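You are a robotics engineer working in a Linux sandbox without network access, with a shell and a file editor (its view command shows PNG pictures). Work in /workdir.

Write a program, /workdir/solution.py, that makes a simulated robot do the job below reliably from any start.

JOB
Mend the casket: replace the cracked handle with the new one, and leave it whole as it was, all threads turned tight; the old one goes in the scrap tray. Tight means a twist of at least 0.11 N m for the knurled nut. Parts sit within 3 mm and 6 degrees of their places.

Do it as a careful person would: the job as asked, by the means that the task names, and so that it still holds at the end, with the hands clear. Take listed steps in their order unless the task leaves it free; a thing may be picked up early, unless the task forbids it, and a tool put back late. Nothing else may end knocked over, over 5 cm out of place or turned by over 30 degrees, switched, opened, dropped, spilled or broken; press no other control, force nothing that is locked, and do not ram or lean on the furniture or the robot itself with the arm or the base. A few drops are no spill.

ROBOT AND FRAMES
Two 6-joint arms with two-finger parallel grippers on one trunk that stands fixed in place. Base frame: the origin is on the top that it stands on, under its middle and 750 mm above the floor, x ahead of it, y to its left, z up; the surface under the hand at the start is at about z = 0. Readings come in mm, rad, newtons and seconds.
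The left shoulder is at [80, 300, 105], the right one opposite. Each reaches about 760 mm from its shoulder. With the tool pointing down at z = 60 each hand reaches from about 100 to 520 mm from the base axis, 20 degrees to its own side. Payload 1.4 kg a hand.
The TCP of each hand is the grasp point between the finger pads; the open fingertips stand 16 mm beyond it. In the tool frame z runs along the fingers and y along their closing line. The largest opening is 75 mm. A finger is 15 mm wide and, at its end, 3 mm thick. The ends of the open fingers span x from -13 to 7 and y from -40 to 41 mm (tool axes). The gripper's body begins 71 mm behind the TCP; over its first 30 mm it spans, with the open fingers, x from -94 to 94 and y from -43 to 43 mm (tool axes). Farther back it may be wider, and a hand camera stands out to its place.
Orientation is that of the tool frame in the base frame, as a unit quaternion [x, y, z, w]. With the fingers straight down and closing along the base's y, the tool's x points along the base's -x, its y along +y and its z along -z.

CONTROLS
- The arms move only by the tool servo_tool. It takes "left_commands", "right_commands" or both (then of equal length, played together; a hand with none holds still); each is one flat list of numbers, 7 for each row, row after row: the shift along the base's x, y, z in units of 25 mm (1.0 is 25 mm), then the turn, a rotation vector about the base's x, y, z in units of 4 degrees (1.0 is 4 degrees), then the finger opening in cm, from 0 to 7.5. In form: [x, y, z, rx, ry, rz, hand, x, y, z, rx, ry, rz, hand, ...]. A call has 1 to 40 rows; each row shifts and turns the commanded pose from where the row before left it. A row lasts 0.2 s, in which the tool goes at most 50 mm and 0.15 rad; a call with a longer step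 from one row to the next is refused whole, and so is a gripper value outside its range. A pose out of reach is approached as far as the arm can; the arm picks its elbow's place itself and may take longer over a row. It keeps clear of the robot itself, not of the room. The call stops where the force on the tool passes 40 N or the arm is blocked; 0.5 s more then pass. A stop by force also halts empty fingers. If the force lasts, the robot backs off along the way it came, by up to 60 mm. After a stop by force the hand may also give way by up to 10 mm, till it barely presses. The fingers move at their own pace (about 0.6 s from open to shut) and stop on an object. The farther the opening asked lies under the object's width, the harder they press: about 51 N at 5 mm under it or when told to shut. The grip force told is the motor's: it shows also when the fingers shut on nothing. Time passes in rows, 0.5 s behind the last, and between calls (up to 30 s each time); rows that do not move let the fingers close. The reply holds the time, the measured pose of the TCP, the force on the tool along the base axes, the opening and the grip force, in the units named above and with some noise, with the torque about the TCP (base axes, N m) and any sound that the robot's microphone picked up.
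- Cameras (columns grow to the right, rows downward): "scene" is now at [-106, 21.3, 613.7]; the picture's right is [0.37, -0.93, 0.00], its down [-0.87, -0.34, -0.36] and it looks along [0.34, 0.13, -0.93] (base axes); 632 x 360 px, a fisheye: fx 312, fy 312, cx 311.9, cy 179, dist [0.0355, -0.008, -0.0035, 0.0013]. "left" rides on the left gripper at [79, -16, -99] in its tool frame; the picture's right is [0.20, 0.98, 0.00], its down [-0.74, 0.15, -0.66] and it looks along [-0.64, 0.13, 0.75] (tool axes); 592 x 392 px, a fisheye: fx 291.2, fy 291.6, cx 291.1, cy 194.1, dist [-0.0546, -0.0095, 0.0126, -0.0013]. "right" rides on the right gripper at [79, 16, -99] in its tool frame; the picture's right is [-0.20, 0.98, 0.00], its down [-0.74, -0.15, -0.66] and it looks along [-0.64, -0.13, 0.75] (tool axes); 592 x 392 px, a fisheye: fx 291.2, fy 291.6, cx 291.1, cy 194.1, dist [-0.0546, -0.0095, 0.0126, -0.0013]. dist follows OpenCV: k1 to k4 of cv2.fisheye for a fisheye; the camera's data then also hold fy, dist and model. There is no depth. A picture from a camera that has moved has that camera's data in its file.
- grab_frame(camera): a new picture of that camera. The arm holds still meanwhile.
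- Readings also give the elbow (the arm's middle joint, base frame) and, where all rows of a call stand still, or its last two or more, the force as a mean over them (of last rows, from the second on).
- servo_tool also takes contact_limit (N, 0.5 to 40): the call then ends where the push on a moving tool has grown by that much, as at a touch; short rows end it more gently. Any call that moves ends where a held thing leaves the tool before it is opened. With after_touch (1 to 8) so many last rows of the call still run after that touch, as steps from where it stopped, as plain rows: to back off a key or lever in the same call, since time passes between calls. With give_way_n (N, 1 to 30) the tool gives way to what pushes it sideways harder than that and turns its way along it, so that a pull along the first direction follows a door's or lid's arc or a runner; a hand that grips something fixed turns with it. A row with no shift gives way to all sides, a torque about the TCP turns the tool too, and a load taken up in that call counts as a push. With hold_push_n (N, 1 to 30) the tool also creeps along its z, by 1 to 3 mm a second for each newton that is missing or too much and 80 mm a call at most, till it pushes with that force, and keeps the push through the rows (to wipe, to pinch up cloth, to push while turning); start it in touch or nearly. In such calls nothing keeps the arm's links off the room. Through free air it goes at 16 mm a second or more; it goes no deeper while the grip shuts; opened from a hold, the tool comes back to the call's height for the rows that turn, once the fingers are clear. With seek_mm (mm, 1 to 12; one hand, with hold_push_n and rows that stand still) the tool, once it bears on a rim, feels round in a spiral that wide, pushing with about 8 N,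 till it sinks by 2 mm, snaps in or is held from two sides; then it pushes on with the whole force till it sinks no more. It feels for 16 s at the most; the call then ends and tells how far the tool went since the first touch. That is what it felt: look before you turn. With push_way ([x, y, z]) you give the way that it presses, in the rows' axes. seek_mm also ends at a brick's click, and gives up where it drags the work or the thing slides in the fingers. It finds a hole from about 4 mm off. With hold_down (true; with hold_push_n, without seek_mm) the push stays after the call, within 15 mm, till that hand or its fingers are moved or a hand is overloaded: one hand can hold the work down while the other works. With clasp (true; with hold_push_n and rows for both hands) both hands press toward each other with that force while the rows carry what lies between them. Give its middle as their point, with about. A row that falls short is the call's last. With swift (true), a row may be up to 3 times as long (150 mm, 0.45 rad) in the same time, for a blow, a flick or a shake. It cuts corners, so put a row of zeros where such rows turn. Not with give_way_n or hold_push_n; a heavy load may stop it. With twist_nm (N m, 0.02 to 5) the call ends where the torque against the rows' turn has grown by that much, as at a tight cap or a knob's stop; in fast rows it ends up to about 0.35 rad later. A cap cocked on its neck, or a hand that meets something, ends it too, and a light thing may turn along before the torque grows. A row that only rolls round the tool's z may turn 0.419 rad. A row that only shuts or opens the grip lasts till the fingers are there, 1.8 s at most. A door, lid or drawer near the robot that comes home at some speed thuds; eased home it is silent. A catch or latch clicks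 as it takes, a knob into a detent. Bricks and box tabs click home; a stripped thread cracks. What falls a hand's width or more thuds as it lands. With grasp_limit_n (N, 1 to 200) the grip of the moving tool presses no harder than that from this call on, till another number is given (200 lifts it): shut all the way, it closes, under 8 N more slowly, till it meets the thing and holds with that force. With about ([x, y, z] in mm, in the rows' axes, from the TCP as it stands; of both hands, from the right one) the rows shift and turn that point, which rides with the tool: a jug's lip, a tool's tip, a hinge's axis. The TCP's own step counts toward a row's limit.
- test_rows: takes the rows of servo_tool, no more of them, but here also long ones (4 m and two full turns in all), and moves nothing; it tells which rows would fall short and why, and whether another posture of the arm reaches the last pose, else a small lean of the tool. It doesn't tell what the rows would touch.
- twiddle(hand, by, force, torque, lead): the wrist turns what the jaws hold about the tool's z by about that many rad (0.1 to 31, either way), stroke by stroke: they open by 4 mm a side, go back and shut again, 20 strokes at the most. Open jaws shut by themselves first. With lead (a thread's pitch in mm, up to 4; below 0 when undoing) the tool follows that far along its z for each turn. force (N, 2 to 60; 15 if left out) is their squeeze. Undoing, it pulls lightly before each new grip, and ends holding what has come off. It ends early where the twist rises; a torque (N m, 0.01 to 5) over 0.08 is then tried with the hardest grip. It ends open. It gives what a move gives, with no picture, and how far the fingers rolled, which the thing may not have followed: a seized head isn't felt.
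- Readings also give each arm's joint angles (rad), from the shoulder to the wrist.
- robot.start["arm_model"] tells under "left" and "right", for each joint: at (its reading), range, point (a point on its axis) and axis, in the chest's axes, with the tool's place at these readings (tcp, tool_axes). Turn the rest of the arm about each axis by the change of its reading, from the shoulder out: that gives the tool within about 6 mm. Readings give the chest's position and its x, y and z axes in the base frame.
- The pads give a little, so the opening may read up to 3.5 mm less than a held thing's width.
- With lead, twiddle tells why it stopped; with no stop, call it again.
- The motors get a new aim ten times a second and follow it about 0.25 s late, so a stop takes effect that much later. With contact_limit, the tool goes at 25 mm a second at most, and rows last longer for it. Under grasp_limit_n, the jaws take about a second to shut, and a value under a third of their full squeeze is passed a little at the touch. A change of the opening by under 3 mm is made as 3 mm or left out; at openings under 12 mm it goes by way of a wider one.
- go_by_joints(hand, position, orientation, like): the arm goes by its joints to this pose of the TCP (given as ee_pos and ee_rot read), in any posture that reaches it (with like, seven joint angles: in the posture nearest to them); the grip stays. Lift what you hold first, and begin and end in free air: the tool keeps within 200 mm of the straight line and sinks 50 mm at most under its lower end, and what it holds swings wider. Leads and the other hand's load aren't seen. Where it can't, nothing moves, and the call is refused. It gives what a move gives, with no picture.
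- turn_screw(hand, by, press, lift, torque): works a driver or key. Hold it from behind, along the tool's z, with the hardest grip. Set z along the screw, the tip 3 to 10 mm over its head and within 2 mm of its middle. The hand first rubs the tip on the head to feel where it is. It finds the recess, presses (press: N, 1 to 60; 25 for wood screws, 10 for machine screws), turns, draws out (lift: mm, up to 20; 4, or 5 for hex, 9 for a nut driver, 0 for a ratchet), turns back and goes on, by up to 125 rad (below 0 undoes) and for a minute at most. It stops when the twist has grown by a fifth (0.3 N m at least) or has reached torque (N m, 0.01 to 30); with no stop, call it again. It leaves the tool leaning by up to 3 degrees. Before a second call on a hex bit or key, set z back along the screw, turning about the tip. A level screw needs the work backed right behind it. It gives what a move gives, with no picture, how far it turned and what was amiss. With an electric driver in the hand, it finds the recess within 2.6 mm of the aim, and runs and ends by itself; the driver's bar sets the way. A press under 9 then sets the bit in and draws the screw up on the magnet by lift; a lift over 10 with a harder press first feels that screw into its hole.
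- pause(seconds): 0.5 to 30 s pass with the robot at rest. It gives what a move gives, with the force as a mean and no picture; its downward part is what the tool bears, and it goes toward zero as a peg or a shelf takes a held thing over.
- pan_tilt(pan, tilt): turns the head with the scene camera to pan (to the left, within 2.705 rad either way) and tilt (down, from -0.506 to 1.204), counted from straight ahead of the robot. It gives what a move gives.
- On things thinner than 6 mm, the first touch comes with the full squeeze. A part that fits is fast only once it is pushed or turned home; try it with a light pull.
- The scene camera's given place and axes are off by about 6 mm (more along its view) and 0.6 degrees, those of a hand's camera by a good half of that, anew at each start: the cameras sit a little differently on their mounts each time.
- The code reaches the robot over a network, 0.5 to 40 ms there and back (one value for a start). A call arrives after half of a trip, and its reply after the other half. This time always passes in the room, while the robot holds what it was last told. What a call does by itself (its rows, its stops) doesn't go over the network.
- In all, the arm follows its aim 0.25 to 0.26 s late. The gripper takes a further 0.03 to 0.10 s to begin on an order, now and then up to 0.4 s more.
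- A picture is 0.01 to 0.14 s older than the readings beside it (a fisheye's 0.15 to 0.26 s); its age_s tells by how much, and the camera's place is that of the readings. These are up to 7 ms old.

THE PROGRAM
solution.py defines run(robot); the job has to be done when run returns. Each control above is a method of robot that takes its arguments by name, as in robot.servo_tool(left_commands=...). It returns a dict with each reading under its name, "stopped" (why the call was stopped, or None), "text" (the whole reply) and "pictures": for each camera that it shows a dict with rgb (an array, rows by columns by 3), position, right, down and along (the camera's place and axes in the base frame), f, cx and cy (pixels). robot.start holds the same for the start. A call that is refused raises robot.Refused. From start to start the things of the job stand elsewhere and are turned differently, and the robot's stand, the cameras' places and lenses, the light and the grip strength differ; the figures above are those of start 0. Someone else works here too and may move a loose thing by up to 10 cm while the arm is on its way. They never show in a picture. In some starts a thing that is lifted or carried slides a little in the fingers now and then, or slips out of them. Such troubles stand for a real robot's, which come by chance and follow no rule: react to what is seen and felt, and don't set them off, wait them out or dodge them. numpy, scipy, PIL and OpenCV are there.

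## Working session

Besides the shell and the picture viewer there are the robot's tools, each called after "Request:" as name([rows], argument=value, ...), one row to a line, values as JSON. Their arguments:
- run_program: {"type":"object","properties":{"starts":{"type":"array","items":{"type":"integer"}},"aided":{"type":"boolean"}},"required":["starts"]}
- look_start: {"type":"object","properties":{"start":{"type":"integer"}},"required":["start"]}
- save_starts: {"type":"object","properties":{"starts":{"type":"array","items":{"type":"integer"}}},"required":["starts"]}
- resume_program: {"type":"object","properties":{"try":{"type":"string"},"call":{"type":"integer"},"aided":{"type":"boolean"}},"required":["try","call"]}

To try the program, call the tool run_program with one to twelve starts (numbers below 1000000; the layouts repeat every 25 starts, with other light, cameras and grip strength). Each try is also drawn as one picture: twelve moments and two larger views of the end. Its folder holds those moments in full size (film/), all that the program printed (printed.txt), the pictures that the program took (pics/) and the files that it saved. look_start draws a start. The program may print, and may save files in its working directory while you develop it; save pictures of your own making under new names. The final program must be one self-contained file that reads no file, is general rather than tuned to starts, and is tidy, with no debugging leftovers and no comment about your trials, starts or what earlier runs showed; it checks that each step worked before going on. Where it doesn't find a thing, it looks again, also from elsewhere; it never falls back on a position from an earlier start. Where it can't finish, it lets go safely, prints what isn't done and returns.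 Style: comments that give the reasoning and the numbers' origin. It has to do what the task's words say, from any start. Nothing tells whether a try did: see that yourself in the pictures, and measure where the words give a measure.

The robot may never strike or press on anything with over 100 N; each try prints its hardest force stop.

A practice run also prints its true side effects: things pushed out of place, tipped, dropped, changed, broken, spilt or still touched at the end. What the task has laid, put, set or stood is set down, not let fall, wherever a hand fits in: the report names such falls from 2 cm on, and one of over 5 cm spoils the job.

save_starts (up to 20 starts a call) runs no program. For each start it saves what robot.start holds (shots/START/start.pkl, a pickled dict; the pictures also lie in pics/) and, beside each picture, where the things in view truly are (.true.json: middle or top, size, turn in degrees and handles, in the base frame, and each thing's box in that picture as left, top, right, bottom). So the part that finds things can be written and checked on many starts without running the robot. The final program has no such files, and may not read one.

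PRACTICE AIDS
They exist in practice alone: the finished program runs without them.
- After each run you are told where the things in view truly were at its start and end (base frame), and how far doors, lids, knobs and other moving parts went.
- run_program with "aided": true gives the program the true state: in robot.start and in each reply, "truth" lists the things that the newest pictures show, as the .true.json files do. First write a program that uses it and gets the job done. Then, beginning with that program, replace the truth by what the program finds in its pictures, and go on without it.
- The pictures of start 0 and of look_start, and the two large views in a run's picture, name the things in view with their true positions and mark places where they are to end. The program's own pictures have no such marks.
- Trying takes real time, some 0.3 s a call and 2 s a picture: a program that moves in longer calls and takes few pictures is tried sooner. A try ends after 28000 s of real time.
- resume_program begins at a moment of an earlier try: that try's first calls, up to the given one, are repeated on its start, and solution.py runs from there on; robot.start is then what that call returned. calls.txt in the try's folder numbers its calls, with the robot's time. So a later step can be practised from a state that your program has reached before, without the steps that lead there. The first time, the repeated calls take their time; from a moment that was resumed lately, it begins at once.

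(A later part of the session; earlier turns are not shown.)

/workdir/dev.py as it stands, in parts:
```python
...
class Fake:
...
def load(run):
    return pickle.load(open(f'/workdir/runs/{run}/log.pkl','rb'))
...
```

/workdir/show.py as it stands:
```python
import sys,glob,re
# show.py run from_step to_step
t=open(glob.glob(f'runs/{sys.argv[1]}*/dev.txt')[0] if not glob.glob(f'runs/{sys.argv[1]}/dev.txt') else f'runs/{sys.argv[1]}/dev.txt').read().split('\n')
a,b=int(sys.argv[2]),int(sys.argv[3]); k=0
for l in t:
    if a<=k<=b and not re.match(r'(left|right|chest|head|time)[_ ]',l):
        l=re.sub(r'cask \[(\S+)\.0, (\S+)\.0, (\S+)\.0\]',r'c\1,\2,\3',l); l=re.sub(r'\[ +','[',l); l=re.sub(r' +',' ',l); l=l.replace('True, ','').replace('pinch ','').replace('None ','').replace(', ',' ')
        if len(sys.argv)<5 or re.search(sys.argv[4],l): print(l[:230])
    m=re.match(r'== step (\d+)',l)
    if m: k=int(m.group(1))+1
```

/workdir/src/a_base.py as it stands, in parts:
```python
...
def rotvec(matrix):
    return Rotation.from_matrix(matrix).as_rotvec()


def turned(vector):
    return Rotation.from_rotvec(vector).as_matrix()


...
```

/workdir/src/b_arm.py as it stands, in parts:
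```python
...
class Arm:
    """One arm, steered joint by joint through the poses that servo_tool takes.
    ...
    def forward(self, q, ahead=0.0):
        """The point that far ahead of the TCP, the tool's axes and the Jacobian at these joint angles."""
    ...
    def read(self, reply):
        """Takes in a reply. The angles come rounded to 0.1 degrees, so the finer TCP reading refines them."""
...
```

```bash
cd /workdir && for s in 9 21; do python3 show.py 020_start$s 0 11 | grep -oE '^[0-9]+ t[0-9]+ [a-z]+ [-0-9.a-z]*|Mz [-0-9.]+ c[0-9,]+ [-0-9.]+|== step [0-9]+|Trouble.*' | tr '\n' ' ' | sed -E 's/ (([0-9]+ t[0-9]+)|==|Trouble)/\n\1/g' | awk '{k=$NF" "$(NF-1); if (k!=p || /==|Trouble/) print; if(!/==|Trouble/) p=k}' | tail -n 22; echo; done
```

```text
== step 4
== step 5
276 t429 handle left Mz -0.04 c354,22,42 -93.0
== step 6
== step 7
314 t470 over  Mz 0.04 c354,21,42 -93.0
== step 8
415 t598 gripped  Mz -0.1 c354,22,42 -93.0
427 t621 turned -2.70 Mz 0.08 c353,23,42 -93.0
433 t636 turned -2.70 Mz 0.08 c353,24,42 -93.0
435 t643 turned -2.70 Mz 0.09 c352,24,42 -93.0
437 t650 turned -2.70 Mz 0.06 c352,25,42 -94.0
445 t671 turned -2.70 Mz 0.13 c352,26,42 -94.0
447 t678 turned -2.70 Mz 0.1 c351,26,42 -94.0
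458 t696 turned -0.40 Mz 0.09 c351,27,42 -94.0
472 t718 turned -0.16 Mz 0.38 c350,28,42 -95.0
== step 9
537 t841 turned -3.60 Mz 0.08 c351,28,42 -95.0
543 t852 turned -0.40 Mz 0.09 c352,28,42 -96.0
548 t862 turned -0.40 Mz 0.06 c351,28,42 -96.0
== step 10
== step 11 

== step 4
== step 5
== step 6
== step 7
== step 8
499 t713 lowered  Mz 0.01 c351,70,42 -91.0
506 t720 gripped  Mz 0.06 c351,71,42 -91.0
507 t726 turned -3.60 Mz 0.07 c352,71,42 -91.0
513 t733 gripped  Mz -0.06 c351,71,42 -91.0
536 t804 turned -0.90 Mz 0.04 c351,72,42 -90.0
541 t811 turned -0.40 Mz 0.05 c351,72,42 -91.0
554 t832 turned -0.16 Mz 0.13 c351,71,42 -91.0
== step 9
631 t925 gripped  Mz -0.05 c351,72,42 -91.0
654 t991 turned -3.00 Mz 0.05 c352,72,42 -91.0
656 t996 turned -0.30 Mz 0.06 c351,72,42 -91.0
669 t1014 turned -0.40 Mz 0.07 c352,72,42 -91.0
676 t1024 turned -0.16 Mz 0.27 c351,71,42 -91.0
678 t1027 turned -0.16 Mz 0.37 c345,75,42 -94.0
679 t1028 turned -0.16 Mz 0.12 c345,75,42 -95.0
== step 10
== step 11 
```

```bash
cd /workdir && cat > an37.py <<'E'
from dev import *
import sys
run=sys.argv[1]; lo,hi=int(sys.argv[2]),int(sys.argv[3])
log=load(run); a=Arm(Fake(log[0][2]),'left')
pos,axes,_=a.forward(a.q); aim=a.q.copy()
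for i,(n,kw,r) in enumerate(log[:hi+1]):
    if n=='go_by_joints': pos,axes=np.array(kw['position']),Rotation.from_quat(kw['orientation']).as_matrix()
    if n=='servo_tool' and 'left_commands' in kw:
        for row in np.array(kw['left_commands']).reshape(-1,7):
            pos=pos+25*row[:3]; axes=turned(np.radians(4*row[3:6]))@axes
            for _ in range(3):
                p,ax,j=a.forward(aim); aim=aim+np.linalg.solve(j,np.r_[pos-p,rotvec(axes@ax.T)])
    if i>=lo and n in('servo_tool','pause','go_by_joints'):
        q0=a.q.copy(); a.read(r)
        tr=[(t['centre'][2],t['yaw'],t['tilt']) for t in r.get('truth',[]) if t['name'] in sys.argv[4:] and 'centre' in t and np.linalg.norm(np.array(t['centre'][:2])-r['left_ee_pos'][:2])<45]
        print(i,n[:3],len(kw.get('left_commands',[]))//7,'p',np.array(r['left_ee_pos']),'dq',((a.q-q0)*1e3).round().astype(int),'lag',((aim-a.q)*1e3).round().astype(int),'F',a.force,a.width,tr,r['stopped'] or '',[l[-110:] for l in r['text'].split('\n') if 'reach' in l] or '')
E
python3 an37.py 020_start20 138 153 'knurled nut'; echo; python3 an37.py 020_start20 68 82 'knurled nut' | tail -9
```

```text
138 ser 18 p [224.6 160.4 100. ] dq [  872  -669   795  -147   -24 -1553] lag [  9 -16  14  20  -2 -36] F [ 3.2 -1.6  1. ] 34.6 [(86.0, 105.0, 0)]  
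139 ser 17 p [229.1 158.  101.6] dq [-403   10   -4    7    9 3157] lag [-19 -30  22  16  15  34] F [ 2.3 -4.1  0.4] 23.8 [(87.0, -49.0, 0)]  
140 ser 17 p [225.  161.3 100.7] dq [  399    -7    -2     1    -9 -3161] lag [ 10 -19  17  17  -2 -34] F [ 2.6 -2.5  0.9] 34.8 [(87.0, -49.0, 0)]  
141 ser 17 p [228.7 157.5 102.7] dq [-400   21  -13   -2    4 3063] lag [-19 -29  21  15  19  31] F [ 1.6 -3.5  1.2] 24.0 [(87.0, 151.0, 0)]  
142 ser 17 p [224.9 162.3 101.5] dq [  398   -26    13     6    -3 -3064] lag [ 12 -16  17  14  -3 -33] F [ 3.1 -2.8  2.2] 35.0 [(87.0, 151.0, 0)]  
143 ser 1 p [225.6 161.  101.4] dq [  1  -6   5  -6   0 -33] lag [ 11 -11  12  19  -3  -1] F [ 2.9 -2.1  2.6] 24.0 [(87.0, 151.0, 0)]  
144 pau 0 p [225.6 161.  101.4] dq [0 0 0 0 0 0] lag [ 11 -11  12  19  -3  -1] F [ 2.3 -2.   1.2] 24.0 [(87.0, 151.0, 0)]  
146 ser 25 p [228.6 157.3 103.3] dq [-401    3    1   -2   -1 3200] lag [-13 -22  21  11  14  26] F [ 2.8 -3.2  2.6] 24.0 [(87.0, -4.0, 0)]  
147 pau 0 p [228.7 157.2 103.3] dq [ 0 -1  1  3  0 24] lag [-14 -20  21   8  14   2] F [ 2.7 -2.3  2.9] 24.0 [(87.0, -3.0, 0)]  
149 ser 3 p [228.3 156.1 103.8] dq [ 4  0  0 -1 -2  0] lag [ -7 -32   3   4   1   0] F [ 1.5 -0.6 -1.2] 24.0 [(88.0, -3.0, 0)]  
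150 pau 0 p [228.3 156.1 103.8] dq [0 0 0 0 0 0] lag [ -7 -32   3   4   1   0] F [ 1.5 -0.9 -1.6] 24.0 [(88.0, -3.0, 0)]  
152 ser 3 p [228.6 156.2 103. ] dq [-2 10 -4  4 -1 -1] lag [-2 13  7 -1  0  1] F [-3.4  1.5  2. ] 24.0 [(87.0, -3.0, 0)]  
153 ser 1 p [228.7 156.4 102.9] dq [ 0  3 -2  2  0  0] lag [-1 15 10 -3  0  1] F [-3.3  1.5  4. ] 24.0 [(87.0, -3.0, 1)]  

71 ser 18 p [228.9  -3.3 124. ] dq [  128  -202   284   -83    -8 -1676] lag [  4 -26  16  -8  -7 -19] F [ 3.5 -5.2  2.3] 39.6 [(87.0, -2.0, 0)]  
72 pau 0 p [228.6  -3.7 123.8] dq [-1 -1  2 -2 -4 -7] lag [  5 -25  14  -6  -4 -12] F [ 2.2 -5.   2.1] 39.6 [(87.0, -2.0, 0)]  
74 ser 4 p [229.4  -3.5 105.9] dq [  1  -7  80 -84   6  10] lag [  3 -25  19 -10  14  12] F [ 3.  -4.8  2.4] 39.6 [(87.0, -2.0, 0)]  
75 pau 0 p [229.5  -3.8 105.7] dq [ 0 -1  2 -4  0  1] lag [  4 -24  17  -6  15  11] F [ 3.3 -4.4  2. ] 39.6 [(87.0, -2.0, 0)]  
77 ser 2 p [229.2  -1.4 103.4] dq [-1 -1 10 -1  2 -5] lag [  4 -22  13  -5  16 -14] F [ 1.8 -5.4  1.6] 34.6 [(87.0, -2.0, 0)]  
78 ser 11 p [231.2  -4.8 103.4] dq [-152  205 -273   72   12 1874] lag [ -8 -28  19 -12   3  37] F [ 2.4 -5.5  2.8] 23.5 [(88.0, 115.0, 1)]  
79 ser 11 p [228.9  -1.2 104.1] dq [  152  -201   265   -66   -13 -1848] lag [  5 -26  17 -11  -6 -40] F [ 2.6 -3.7  1.7] 35.5 [(87.0, 117.0, 0)]  
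80 ser 1 p [228.7  -2.1 103.6] dq [  0  -4   7  -5  -4 -34] lag [  6 -22  10  -6  -2  -6] F [ 1.3 -2.8  0. ] 23.5 [(87.0, 117.0, 0)]  
81 pau 0 p [228.6  -2.2 103.6] dq [ 0  0  0  0  0 -1] lag [  5 -21  10  -6  -2  -5] F [ 1.  -2.7  2.1] 23.5 [(87.0, 117.0, 0)]  
```

```bash
cd /workdir && python3 show.py 020_start23 6 6 'Trouble|plan|measure|ledge|lowered' | sed -e 's/F \[.*Mz [-0-9.]* c[0-9,]* [-0-9.]*/ /' | cut -c1-130 | head -44; for s in 3 9 10 21 41; do echo $s $(grep -h ' ledge ' runs/020_start$s/dev.txt | awk '{printf "%d:%d ", $2, $4}'); done
```

```text
 measure new handle 0.99 0.88 [247.09 -63.57 2.98 2.54]
 plan 0 [-0.16 1.2 0. 0. -28. ]
 measure new handle 0.97 0.92 [245.85 -66.34 2.99 1.37]
271 t422 lowered (503 13 0 4) [-22.4 -0.2 108.3] w 17.9   0 new[6 -1 102]-113/4
 ledge 84.0 attempt 0 [-75.33 1.29 85.03 84.66 0.78 83.69]
317 t485 lowered (500 15 0 4) [-22.4 0. 109.2] w 17.9   0 new[5 -1 102]-113/3
 ledge 84.0 attempt 1 [-75.38 1.54 86.23 84.6 -0.28 83.81]
357 t542 lowered (516 24 0 4) [-24.5 1.2 108.8] w 17.9   0 new[3 -1 102]-113/3
 ledge 84.0 attempt 2 [-77.2 2.56 85.41 82.79 0.82 83.66]
396 t599 lowered (547 12 1 4) [-21.2 1.1 109.1] w 17.9   0 new[6 -1 102]-113/3
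 ledge 84.0 attempt 3 [-73.87 2.25 85.31 86.11 1.42 83.31]
436 t656 lowered (573 6 1 4) [-16.1 2. 117.8] w 17.9   0 new[10 0 108]-113/6
 ledge 84.0 attempt 4 [-70.6 2.96 98.53 88.59 2.51 82.49]
482 t720 lowered (542 10 1 4) [-20.9 4.9 119.7] w 17.9   0 new[6 2 111]-114/3
 ledge 84.0 attempt 5 [-74.31 7.07 97.24 84.61 4.72 78.85]
524 t781 lowered (555 12 0 4) [-24.7 -2. 112.3] w 17.9   0 new[2 -6 105]-115/4
 ledge 84.0 attempt 6 [-76.51 1.43 86.49 83.17 -3.22 77.44]
563 t838 lowered (571 12 0 4) [-22.8 -0.8 116.1] w 17.9   0 new[4 -4 107]-115/2
 ledge 84.0 attempt 7 [-75.52 1.73 92.39 83.98 -3.07 80.73]
609 t902 lowered (540 14 1 4) [-11.2 0.2 127.5] w 17.9   0 new[14 -4 116]-115/6
 ledge 84.0 attempt 8 [-66.11 2.13 109.28 91.5 -3.1 82.19]
Trouble: the left arm was stopped: out of reach
 measure new handle 0.99 0.91 [230.21 -67.58 3.01 3.41]
 plan 0 [-0.13 1.21 0. -0.12 -28. ]
 measure new handle 0.98 0.89 [226.75 -69.62 3.01 2.31]
733 t1067 lowered (608 24 5 4) [-41.4 -4. 104.9] w 17.4   0 new[-13 -5 101]-114/6 col[-50 -40 66]-113/0
Trouble: the new handle has slid in the fingers
 measure new handle 0.98 0.87 [219.43 -68.97 3.03 1.77]
 plan 0 [-0.11 1.19 0. 0. -28. ]
 measure new handle 0.99 0.91 [216.83 -71.16 3.03 1.23]
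802 t1158 lowered (610 20 2 4) [-36. 0.8 106.6] w 17.9   0 new[-6 0 102]-113/1 col[-50 -40 66]-113/0
Trouble: the new handle has slid in the fingers
3 84:0 70:0 84:0 70:0 84:0 70:0 84:0 84:0
9 84:0 70:0 84:0 70:0 84:0 70:0 84:0 84:0
10 84:0 70:0 84:0 70:0 84:0 70:0 84:0 84:0
21 84:0 70:0 84:0 70:0 70:1 84:0 70:0 84:0 84:0
41 84:0 70:0 84:0 70:0 84:0 70:0 84:0 84:0
```

```bash
cd /workdir && python3 show.py 020_start23 6 6 'error|sink|lining' | sed -e 's/F \[.*Mz [-0-9.]* c[0-9,]* [-0-9.]*/ /' -e 's/([^)]*)//' | cut -c1-130 | head -14; python3 an37.py 020_start23 229 243 | cut -c1-130; python3 an37.py 020_start23 610 622 | grep reach | cut -c1-250
```

```text
 sink -1.2 -0.3 lag 8 band 5
 sink -1.2 -0.4 lag 13 band 5
 sink -1.2 -3.3 lag 10 band 5
 sink 2.1 1.5 lag 30 band 31
233 t366 lining up  [-26.3 -1.1 111.3] w 17.9   0 new[2 -2 105]-113/1
 error [-1.13 -0.51 2.96] 0.25 [87.78 87.69] drift [0. 0. 0.]
238 t374 lining up  [-26.1 0.2 111.9] w 17.9   0 new[2 -1 105]-112/1
 error [0.31 -1.19 2.74] -0.19 [88.51 87.99] drift [8. 5.21 -7.73]
243 t382 lining up  [-26.6 0.5 112.5] w 17.9   0 new[1 -1 106]-112/2
 error [1. -0.65 2.23] -0.27 [89.64 88.1 ] drift [8. 5.89 -5.98]
248 t390 lining up  [-25.7 1.4 113.2] w 17.9   0 new[2 0 106]-112/2
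 error [1.58 -1.84 2.1 ] -0.14 [90.38 88.58] drift [8. 5.52 -8. ]
 sink 1.6 3.0 lag 20 band 26
254 t399 lining up  [-24. 0.9 111.5] w 17.9   0 new[4 0 105]-113/2
229 pau 0 p [316.3 118.5 132.4] dq [ 432 -148  197  105  -53 1536] lag [  4  19  15   1 -11  22] F [ 0.4 -1.2  2.1] 17.9 []  
231 ser 3 p [316.6 117.6 125.4] dq [  2  -3  31 -33  -1  -1] lag [ 10 -18  18 -26 -10  24] F [ 5.3 -2.3  2. ] 17.9 []  
232 pau 0 p [317.1 117.4 125.4] dq [ 0 -1  0 -3  0  1] lag [ 10 -17  17 -23 -10  23] F [ 5.  -2.4  1.7] 17.9 []  
234 ser 9 p [315.9 118.7 125.8] dq [-2  2 -3 10  0 -4] lag [ 5  5 -6 -7 -5  7] F [-1.1  0.6 -0.9] 17.9 []  
235 ser 9 p [315.3 119.  126.6] dq [-1 -1 -2  5 -1  4] lag [  4   8  -7 -17  -7   8] F [-2.6  1.3 -3.3] 17.9 []  
236 ser 9 p [316.4 118.2 126.3] dq [-2  1  0 -4 -4  2] lag [  5   6  -9 -16  -5   8] F [-1.9 -0.8 -0.4] 17.9 []  
237 pau 0 p [316.4 118.2 126.4] dq [0 0 0 0 0 0] lag [  5   6  -9 -16  -5   8] F [-3.   0.4 -1.5] 17.9 []  
239 ser 9 p [315.7 118.5 127. ] dq [-1  0  0  4 -4 -3] lag [  5   7  -8 -15  -6   8] F [-2.5  0.9 -1.6] 17.9 []  
240 ser 9 p [316.1 118.1 127.1] dq [ 0  0  0 -2  0  1] lag [  3   7  -8 -13  -6   7] F [-1.6  0.5 -0.9] 17.9 []  
241 ser 9 p [316.  118.3 127.2] dq [-1  1 -1  2  0  1] lag [  4   6  -8 -15  -6   5] F [-1.7  0.6 -1.4] 17.9 []  
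242 pau 0 p [316.  118.3 127.2] dq [0 0 0 0 0 0] lag [  4   6  -8 -15  -6   5] F [-2.1 -0.4 -2.2] 17.9 []  
```

```bash
cd /workdir && python3 an37.py 020_start23 600 700 | grep reach | cut -c1-250;  python3 - <<'E'
import pickle,numpy as np
log=pickle.load(open('/workdir/runs/020_start23/log.pkl','rb'))
for i in list(range(636,652))+list(range(800,813)):
    n,kw,r=log[i]
    if n!='grab_frame' and 'left_ee_pos' in r: print(i,n[:3],len(kw.get('left_commands',[]))//7,r['left_ee_pos'],r['left_gripper_width'],r['left_ft_force'],[(t['centre'],t['yaw'],t['tilt']) for t in r.get('truth',[]) if t['name']=='new handle' and 'centre' in t])
E
```

```text
636 ser 9 [323.1, 117.9, 139.7] 17.9 [-0.8, -0.1, -1.1] [([331.0, 137.0, 114.0], -115.0, 7)]
637 ser 9 [323.7, 119.9, 140.5] 17.9 [-3.3, 0.7, -0.7] [([330.0, 140.0, 115.0], -114.0, 7)]
638 ser 9 [324.6, 121.5, 140.3] 17.9 [-2.6, 0.1, -2.5] [([331.0, 141.0, 115.0], -114.0, 7)]
639 pau 0 [324.6, 121.5, 140.3] 17.9 [-2.6, -0.6, -1.5] [([331.0, 141.0, 115.0], -114.0, 7)]
641 ser 3 [325.7, 123.7, 137.8] 17.9 [-2.9, 0.2, -0.4] [([332.0, 143.0, 112.0], -115.0, 7)]
642 ser 9 [325.0, 119.0, 142.8] 17.9 [-0.5, -0.9, 0.0] [([330.0, 138.0, 115.0], -115.0, 4)]
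643 ser 9 [325.2, 119.7, 143.1] 17.9 [0.1, -0.4, 0.9] [([331.0, 139.0, 115.0], -115.0, 4)]
644 ser 9 [325.7, 121.7, 143.5] 17.9 [-2.7, 0.1, -2.1] [([331.0, 141.0, 116.0], -114.0, 4)]
645 pau 0 [325.7, 121.7, 143.6] 17.9 [-2.7, 0.8, -1.5] [([331.0, 141.0, 116.0], -114.0, 4)]
647 ser 9 [326.0, 118.7, 147.7] 17.9 [-0.7, -0.9, 0.0] [([330.0, 137.0, 119.0], -114.0, 2)]
648 ser 9 [325.2, 120.2, 148.5] 17.9 [-0.7, -0.7, -0.6] [([329.0, 139.0, 119.0], -114.0, 2)]
649 ser 9 [326.5, 121.1, 148.6] 17.9 [-1.6, -0.4, -1.3] [([331.0, 140.0, 119.0], -113.0, 2)]
650 pau 0 [326.4, 121.1, 148.7] 17.9 [-2.3, -1.2, -1.4] [([331.0, 140.0, 119.0], -113.0, 2)]
800 ser 10 [310.6, 110.0, 120.1] 17.9 [-4.2, 3.0, 5.5] [([324.0, 131.0, 102.0], -113.0, 1)]
801 pau 0 [310.6, 110.0, 120.0] 17.9 [-3.7, 3.4, 6.3] [([324.0, 131.0, 102.0], -113.0, 1)]
803 ser 17 [157.3, -47.7, 46.6] 17.9 [-0.6, -1.5, 3.5] [([174.0, -74.0, 22.0], 173.0, 3)]
804 ser 3 [157.0, -48.5, 45.9] 17.9 [-0.5, 3.0, 2.4] [([174.0, -75.0, 22.0], 173.0, 3)]
805 ser 1 [157.1, -48.6, 45.7] 17.9 [1.1, 0.3, 4.4] [([174.0, -75.0, 22.0], 173.0, 3)]
806 ser 1 [156.8, -48.2, 44.3] 17.9 [-0.4, 3.9, 3.0] [([174.0, -75.0, 20.0], 173.0, 2)]
807 ser 3 [155.8, -48.3, 43.5] 17.9 [-0.9, 4.8, 1.3] [([173.0, -75.0, 20.0], 172.0, 2)]
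808 ser 1 [155.9, -48.3, 43.2] 17.9 [-1.3, 2.2, 2.2] [([173.0, -75.0, 20.0], 172.0, 2)]
809 ser 1 [155.9, -48.3, 43.1] 17.9 [-0.1, 1.7, 3.2] [([173.0, -75.0, 20.0], 172.0, 2)]
810 ser 1 [153.1, -47.9, 40.4] 36.1 [0.9, -0.5, -0.5] [([174.0, -75.0, 18.0], 172.0, 0)]
811 ser 1 [152.1, -48.4, 40.3] 49.0 [1.6, -4.0, 0.8] [([174.0, -75.0, 18.0], 172.0, 0)]
812 ser 9 [150.9, -45.1, 136.0] 49.0 [-1.2, 1.0, -3.7] [([174.0, -75.0, 18.0], 172.0, 0)]
```

```bash
cd /workdir && python3 an37.py 020_start23 803 804 | cut -c1-130; python3 - <<'E'
import pickle,numpy as np
log=pickle.load(open('/workdir/runs/020_start23/log.pkl','rb'))
last=None
for i,(n,kw,r) in enumerate(log):
    if 'reach' in r['text'] and n=='servo_tool' or n=='go_by_joints' or r.get('stopped'): print(i,n,r['left_ee_pos'],[l for l in r['text'].split('\n') if 'reach' in l])
    t=[(t['centre'],t['yaw']) for t in r.get('truth',[]) if t['name']=='new handle' and 'centre' in t]
    if t and t[0][0][2]<24 and t!=last: print(i,n,r.get('left_ee_pos'),r.get('left_gripper_width'),t); last=t
E
```

```text
803 ser 17 p [157.3 -47.7  46.6] dq [1166  147  118 -137  -36  961] lag [  7  31   1 -16   3   3] F [-0.6 -1.5  3.5] 17.9 []  
804 ser 3 p [157.  -48.5  45.9] dq [ 3  1  0 -4  3  0] lag [10 31 -4 -2 -5  0] F [-0.5  3.   2.4] 17.9 []  
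0 start [398.7, 294.2, 125.0] 75.0 [([210.0, -65.0, 18.0], 170.0)]
653 servo_tool [326.4, 123.9, 146.0] ['left hand out of reach, approached as far as the arm can: row 1 (row 1: joint 4 at its end (1 is at the shoulder); short by 4.0 mm and 0.017 rad)']
657 servo_tool [176.0, -42.1, 45.6] 17.9 [([191.0, -68.0, 21.0], 170.0)]
658 servo_tool [173.4, -42.3, 44.4] 17.9 [([188.0, -67.0, 19.0], 171.0)]
659 servo_tool [173.3, -42.3, 43.7] 17.9 [([188.0, -67.0, 18.0], 171.0)]
660 servo_tool [172.2, -42.4, 43.9] 17.9 [([187.0, -68.0, 18.0], 171.0)]
664 servo_tool [168.6, -41.8, 34.4] 35.8 [([187.0, -67.0, 18.0], 171.0)]
667 go_by_joints [164.6, -40.6, 136.5] []
682 servo_tool [171.9, -42.3, 40.1] 17.9 [([188.0, -69.0, 19.0], 172.0)]
740 servo_tool [164.3, -49.1, 43.6] 17.4 [([181.0, -75.0, 23.0], 173.0)]
741 servo_tool [164.0, -49.3, 42.0] 17.1 [([181.0, -75.0, 22.0], 173.0)]
742 servo_tool [163.4, -49.5, 40.6] 17.1 [([180.0, -75.0, 21.0], 173.0)]
744 servo_tool [163.2, -49.7, 39.7] 17.1 [([180.0, -75.0, 20.0], 173.0)]
748 servo_tool [160.8, -49.6, 35.0] 36.1 [([181.0, -71.0, 18.0], 173.0)]
761 servo_tool [164.8, -46.0, 40.7] 17.9 [([181.0, -72.0, 18.0], 173.0)]
803 servo_tool [157.3, -47.7, 46.6] 17.9 [([174.0, -74.0, 22.0], 173.0)]
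804 servo_tool [157.0, -48.5, 45.9] 17.9 [([174.0, -75.0, 22.0], 173.0)]
806 servo_tool [156.8, -48.2, 44.3] 17.9 [([174.0, -75.0, 20.0], 173.0)]
807 servo_tool [155.8, -48.3, 43.5] 17.9 [([173.0, -75.0, 20.0], 172.0)]
810 servo_tool [153.1, -47.9, 40.4] 36.1 [([174.0, -75.0, 18.0], 172.0)]
```

```bash
cd /workdir && ls && ls src && wc -l src/*.py && cat build.sh && cat src/a_base.py
```

```text
an1.py
an10.py
an11.py
an12.py
an13.py
an14.py
an15.py
an16.py
an17.py
an18.py
an19.py
an2.py
an20.py
an21.py
an22.py
an23.py
an24.py
an25.py
an26.py
an27.py
an28.py
an29.py
an3.py
an30.py
an31.py
an32.py
an33.py
an34.py
an35.py
an36.py
an37.py
an4.py
an5.py
an6.py
an7.py
an8.py
an9.py
build.sh
cal0.pkl
dev.py
discs2.pkl
fing.pkl
fing2.pkl
kin.py
mont.py
old
pic.py
pics
runs
shots
show.py
solution.py
src
start0
vis0.py
a_base.py
b_arm.py
c_vis.py
d_job.py
z_dev.py
  233 src/a_base.py
  279 src/b_arm.py
  267 src/c_vis.py
  750 src/d_job.py
   52 src/z_dev.py
 1581 total
#!/bin/bash
# usage: build.sh [last step] [resume state file]
cd /workdir; cat src/[a-h]_*.py src/z_dev.py > solution.py
echo "LAST = ${1:-99}" >> solution.py
if [ -n "$2" ]; then echo "RESUME = '/workdir/$2'" >> solution.py; else echo "RESUME = None" >> solution.py; fi
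python3 -m py_compile solution.py && rm -rf __pycache__; date
import itertools

import cv2
import numpy as np
from scipy.spatial.transform import Rotation

LID = 62.0                    # height of the lid's top
STITCH = (104.0, 52.0, 7.0)   # half sides and corner radius of the seam round the lid
STUD_X, STUD_TOP = 80.0, 84.0
SHANK = 70.0                  # below its thread a stud is plain, with a ledge that can hold up a part
TAB = 5.0                     # thickness of a handle's ends
PINCH = 11.0                  # things are held this far beyond the TCP, 5 mm short of the fingertips
UP = np.array([0.0, 0.0, 1.0])


class Trouble(Exception):
    """A step did not work and could not be put right."""


# ---------------------------------------------------------------- geometry

def spin(axis, angle):
    """Rotation matrix about a unit axis."""
    x, y, z = axis
    cross = np.array([[0, -z, y], [z, 0, -x], [-y, x, 0]])
    return np.eye(3) + np.sin(angle) * cross + (1 - np.cos(angle)) * cross @ cross


def rotvec(matrix):
    return Rotation.from_matrix(matrix).as_rotvec()


def turned(vector):
    return Rotation.from_rotvec(vector).as_matrix()


def wrap(angle):
    return (angle + np.pi) % (2 * np.pi) - np.pi


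def tool_axes(yaw, lean=0.0, tilt=0.0):
    """Fingers down and the camera facing along yaw; the tips lean that way and tilt to the left of it."""
    return spin(UP, yaw) @ spin((0, 1, 0), -lean) @ spin((1, 0, 0), tilt) @ np.diag([-1.0, 1.0, -1.0])


def place(frame, points):
    """Points of a thing that lies at frame = (x, y, yaw), in the base frame."""
    return np.asarray(points, float) @ spin(UP, frame[2]).T + [frame[0], frame[1], 0]


def local(frame, points):
    """The inverse of place."""
    return (np.asarray(points, float) - [frame[0], frame[1], 0]) @ spin(UP, frame[2])


def box_distance(xy, a, b, r=0.0):
    """Signed distance from the rounded rectangle with half sides a and b."""
    d = np.abs(xy[..., :2]) - [a - r, b - r]
    return np.linalg.norm(np.maximum(d, 0), axis=-1) + np.minimum(d.max(-1), 0) - r


def circle(radius, z, count, x=0.0):
    """Points and tangents of a level circle, anticlockwise."""
    angle = (np.arange(count) + 0.5) * 2 * np.pi / count
    c, s = np.cos(angle), np.sin(angle)
    return np.c_[x + radius * c, radius * s, 0 * c + z], np.c_[-s, c, 0 * c]


def polyline(corners, z, step):
    """Points and tangents along level straight edges, keeping half a step off the corners."""
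    points, tangents = [], []
    corners = np.c_[corners, np.full(len(corners), z)]
    for a, b in zip(corners, corners[1:]):
        count = max(round(np.linalg.norm(b - a) / step), 1)
        points += [a + (b - a) * (k + 0.5) / count for k in range(count)]
        tangents += [(b - a) / np.linalg.norm(b - a)] * count
    return np.array(points), np.array(tangents)


def rectangle(a, b, z, step):
    return polyline([(a, -b), (a, b), (-a, b), (-a, -b), (a, -b)], z, step)


def join(*outlines):
    return tuple(np.vstack(each) for each in zip(*outlines))


# ---------------------------------------------------------------- pictures

class View:
    """One fisheye picture, with the pose that its camera is believed to have."""

    def __init__(self, picture):
        self.rgb = picture["rgb"].astype(np.float32)
        self.focal = np.array([picture["f"], picture["fy"]])
        self.centre = np.array([picture["cx"], picture["cy"]])
        self.dist = np.array(picture["dist"])
        self.pos = np.array(picture["position"], float)
        axes = np.array([picture["right"], picture["down"], picture["along"]]).T
        self.axes = Rotation.from_matrix(axes).as_matrix()
        # Hue as log(red / green) and log(green / blue): free of shade, and of the colour cast once the
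        # grey bench is taken as neutral.
        logs = np.log(cv2.GaussianBlur(self.rgb, (0, 0), 0.7) + 6)
        hue = logs[..., :2] - logs[..., 1:]
        grey = (np.abs(hue).max(2) < 0.17) & (self.rgb[..., 1] > 70)
        self.red, self.yellow = np.moveaxis(hue - (np.median(hue[grey], 0) if grey.any() else 0), 2, 0)
        self.light = logs[..., 1] - (np.median(logs[..., 1][grey]) if grey.any() else 4.8)
        # 1 where the picture shows the room: the lens ends 1.12 rad off its axis.
        radius = np.linalg.norm(np.indices(self.light.shape)[::-1].transpose(1, 2, 0) - self.centre, axis=2)
        self.clear = (radius < 1.12 * self.stretch(1.12) * self.focal[0]).astype(np.float32)

    def share(self, colour):
        """How surely each pixel has the colour, 0 to 1. Ramps end short of the things' own hues."""
        def ramp(value, low, high):
            return np.clip((value - low) / (high - low), 0, 1).astype(np.float32)

        red, yellow = self.red, self.yellow
        if colour == "green":     # the casket: -0.15 to -0.29, 0.13
            return ramp(yellow - red, 0.1, 0.22) * ramp(red, -0.02, -0.08)
        if colour == "tan":       # the new handle: 0.40, 0.55
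            return ramp(np.minimum(red / 0.4, yellow / 0.55), 0.15, 0.85)
        if colour == "red":       # the tray: 0.8, 0.1
            return ramp(red - yellow, 0.1, 0.6)
        if colour == "brass":     # the nuts: 0.2, over 0.6
            return ramp(yellow - np.abs(red), 0.2, 0.45) * ramp(red, -0.08, 0.02)
        # the cracked handle: 0.19, 0.18 and half as bright as the bench
        return ramp(np.minimum(red, yellow), 0.04, 0.12) * ramp(red, 0.5, 0.35) * ramp(self.light, -0.15, -0.4)

    def stretch(self, angle):
        return np.polyval([*self.dist[::-1], 1.0], angle * angle)

    def pixels(self, points):
        p = (np.asarray(points, float) - self.pos) @ self.axes
        radius = np.hypot(p[..., 0], p[..., 1]) + 1e-9
        angle = np.minimum(np.arctan2(radius, p[..., 2]), 1.4)   # the lens formula folds over farther out
        return p[..., :2] * (angle * self.stretch(angle) / radius)[..., None] * self.focal + self.centre

    def rays(self, pixels):
        """Unit rays in the camera's own axes."""
        m = (np.asarray(pixels, float) - self.centre) / self.focal
        radius = np.hypot(m[..., 0], m[..., 1]) + 1e-9
        angle = radius
        for _ in range(8):
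            angle = radius / self.stretch(angle)
        return np.concatenate([m * (np.sin(angle) / radius)[..., None], np.cos(angle)[..., None]], -1)

    def hit(self, rays, z):
        """Where the rays meet the level plane at height z (far away if they don't)."""
        d = rays @ self.axes.T
        return self.pos + d * ((z - self.pos[2]) / np.minimum(d[..., 2], -1e-3))[..., None]


def sample(image, pixels):
    """Interpolated values of an image at an array of pixels; zero outside it."""
    shape = pixels.shape[:-1]
    flat = pixels.reshape(-1, 2).astype(np.float32)
    grid = np.resize(flat, (len(flat) // 256 + 1, 256, 2))
    values = cv2.remap(image, grid[..., 0], grid[..., 1], cv2.INTER_LINEAR)
    return values.reshape(-1, *image.shape[2:])[:len(flat)].reshape(shape + image.shape[2:])


def peak(profiles, offsets):
    """Offset and height of each row's highest value, refined by a parabola."""
    rows = np.arange(len(profiles))
    i = np.clip(profiles.argmax(1), 1, len(offsets) - 2)
    a, b, c = (profiles[rows, i + k] for k in (-1, 0, 1))
    shift = np.clip(0.5 * (a - c) / np.minimum(a - 2 * b + c, -1e-6), -1, 1)
    return offsets[i] + shift * (offsets[1] - offsets[0]), b


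def robust_fit(residuals, mean, cov, start, scale, rounds=3):
    """Gauss-Newton with Cauchy weights and a Gaussian prior; gives the estimate and its covariance."""
    info = np.linalg.inv(cov)
    steps = 1e-3 * np.sqrt(np.diag(cov))
    x = np.array(start, float)
    for _ in range(rounds):
        r = residuals(x)
        jac = np.array([(residuals(x + h * e) - r) / h for h, e in zip(steps, np.eye(len(x)))]).T
        weight = 1 / (scale ** 2 + r ** 2)
        total = jac.T @ (weight[:, None] * jac) + info
        x -= np.linalg.solve(total, jac.T @ (weight * r) + info @ (x - mean))
    return x, np.linalg.inv(total)


def search(view, image, inside, outside, centre, span, yaws, cell=3.0):
    """Tries a shape at every place within span of centre: the image is to be high at the inside points
    and low at the outside ones. Gives the best frame (x, y, yaw) and the difference of the two means."""
    points = np.vstack([inside, outside])
    weights = np.r_[np.full(len(inside), 1 / len(inside)), np.full(len(outside), -1 / max(len(outside), 1))]
    rim = int(np.linalg.norm(points[:, :2], axis=1).max() / cell) + 1
    nx, ny = (2 * (np.ones(2) * span // cell) + 1).astype(int)
    grid = np.mgrid[-rim:nx + rim, -rim:ny + rim].transpose(1, 2, 0) - [nx // 2, ny // 2]
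    grid = grid * cell + centre[:2]
    maps = {z: sample(image, view.pixels(np.dstack([grid, np.full(grid.shape[:2], z)]))) for z in set(points[:, 2])}
    best = (None, -1.0)
    for yaw in yaws:
        score = np.zeros((nx, ny), np.float32)
        cells = np.round(place((0, 0, yaw), points)[:, :2] / cell).astype(int) + rim
        for (i, j), z, weight in zip(cells, points[:, 2], weights):
            score += np.float32(weight) * maps[z][i:i + nx, j:j + ny]
        i, j = np.unravel_index(score.argmax(), score.shape)
        if score[i, j] > best[1]:
            best = (np.r_[grid[i + rim, j + rim], yaw], float(score[i, j]))
    return best


def fit_outline(view, image, outline, start, spread, reaches, floor):
    """Moves outline(x) -> (points, tangents) onto the image's edges; x is expected within spread of start.

    The image is to fall outward across the outline, by more than floor for each pixel. Gives x and, for each
    point, whether such an edge lies on it and whether the point is in sight at all.
    """
    x = np.array(start, float)
    for reach in reaches:
        points, tangents = outline(x)
        edge = view.pixels(points)
        along = view.pixels(points + 0.01 * tangents) - edge
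        normal = along[:, ::-1] * [-1, 1] / (np.linalg.norm(along, axis=1)[:, None] + 1e-12)
        offsets = np.arange(-reach, reach + 0.1, 0.5)
        slopes = np.gradient(sample(image, edge[:, None] + offsets[:, None] * normal[:, None]), 0.5, axis=1)
        shift, slope = peak(-slopes, offsets)
        shown = sample(view.clear, edge) > 0.99
        good = (sample(view.clear, edge + (shift + 1)[:, None] * normal) > 0.99) & shown
        good &= (slope > floor) & (np.abs(shift) < reach - 0.25)
        seen = edge + shift[:, None] * normal

        def residuals(x):
            return ((seen - view.pixels(outline(x)[0])) * normal).sum(1) * good

        x, _ = robust_fit(residuals, np.array(start, float), np.diag(spread) ** 2, x, reach / 8)
    return x, good & (np.abs(residuals(x)) < 0.8), shown
```

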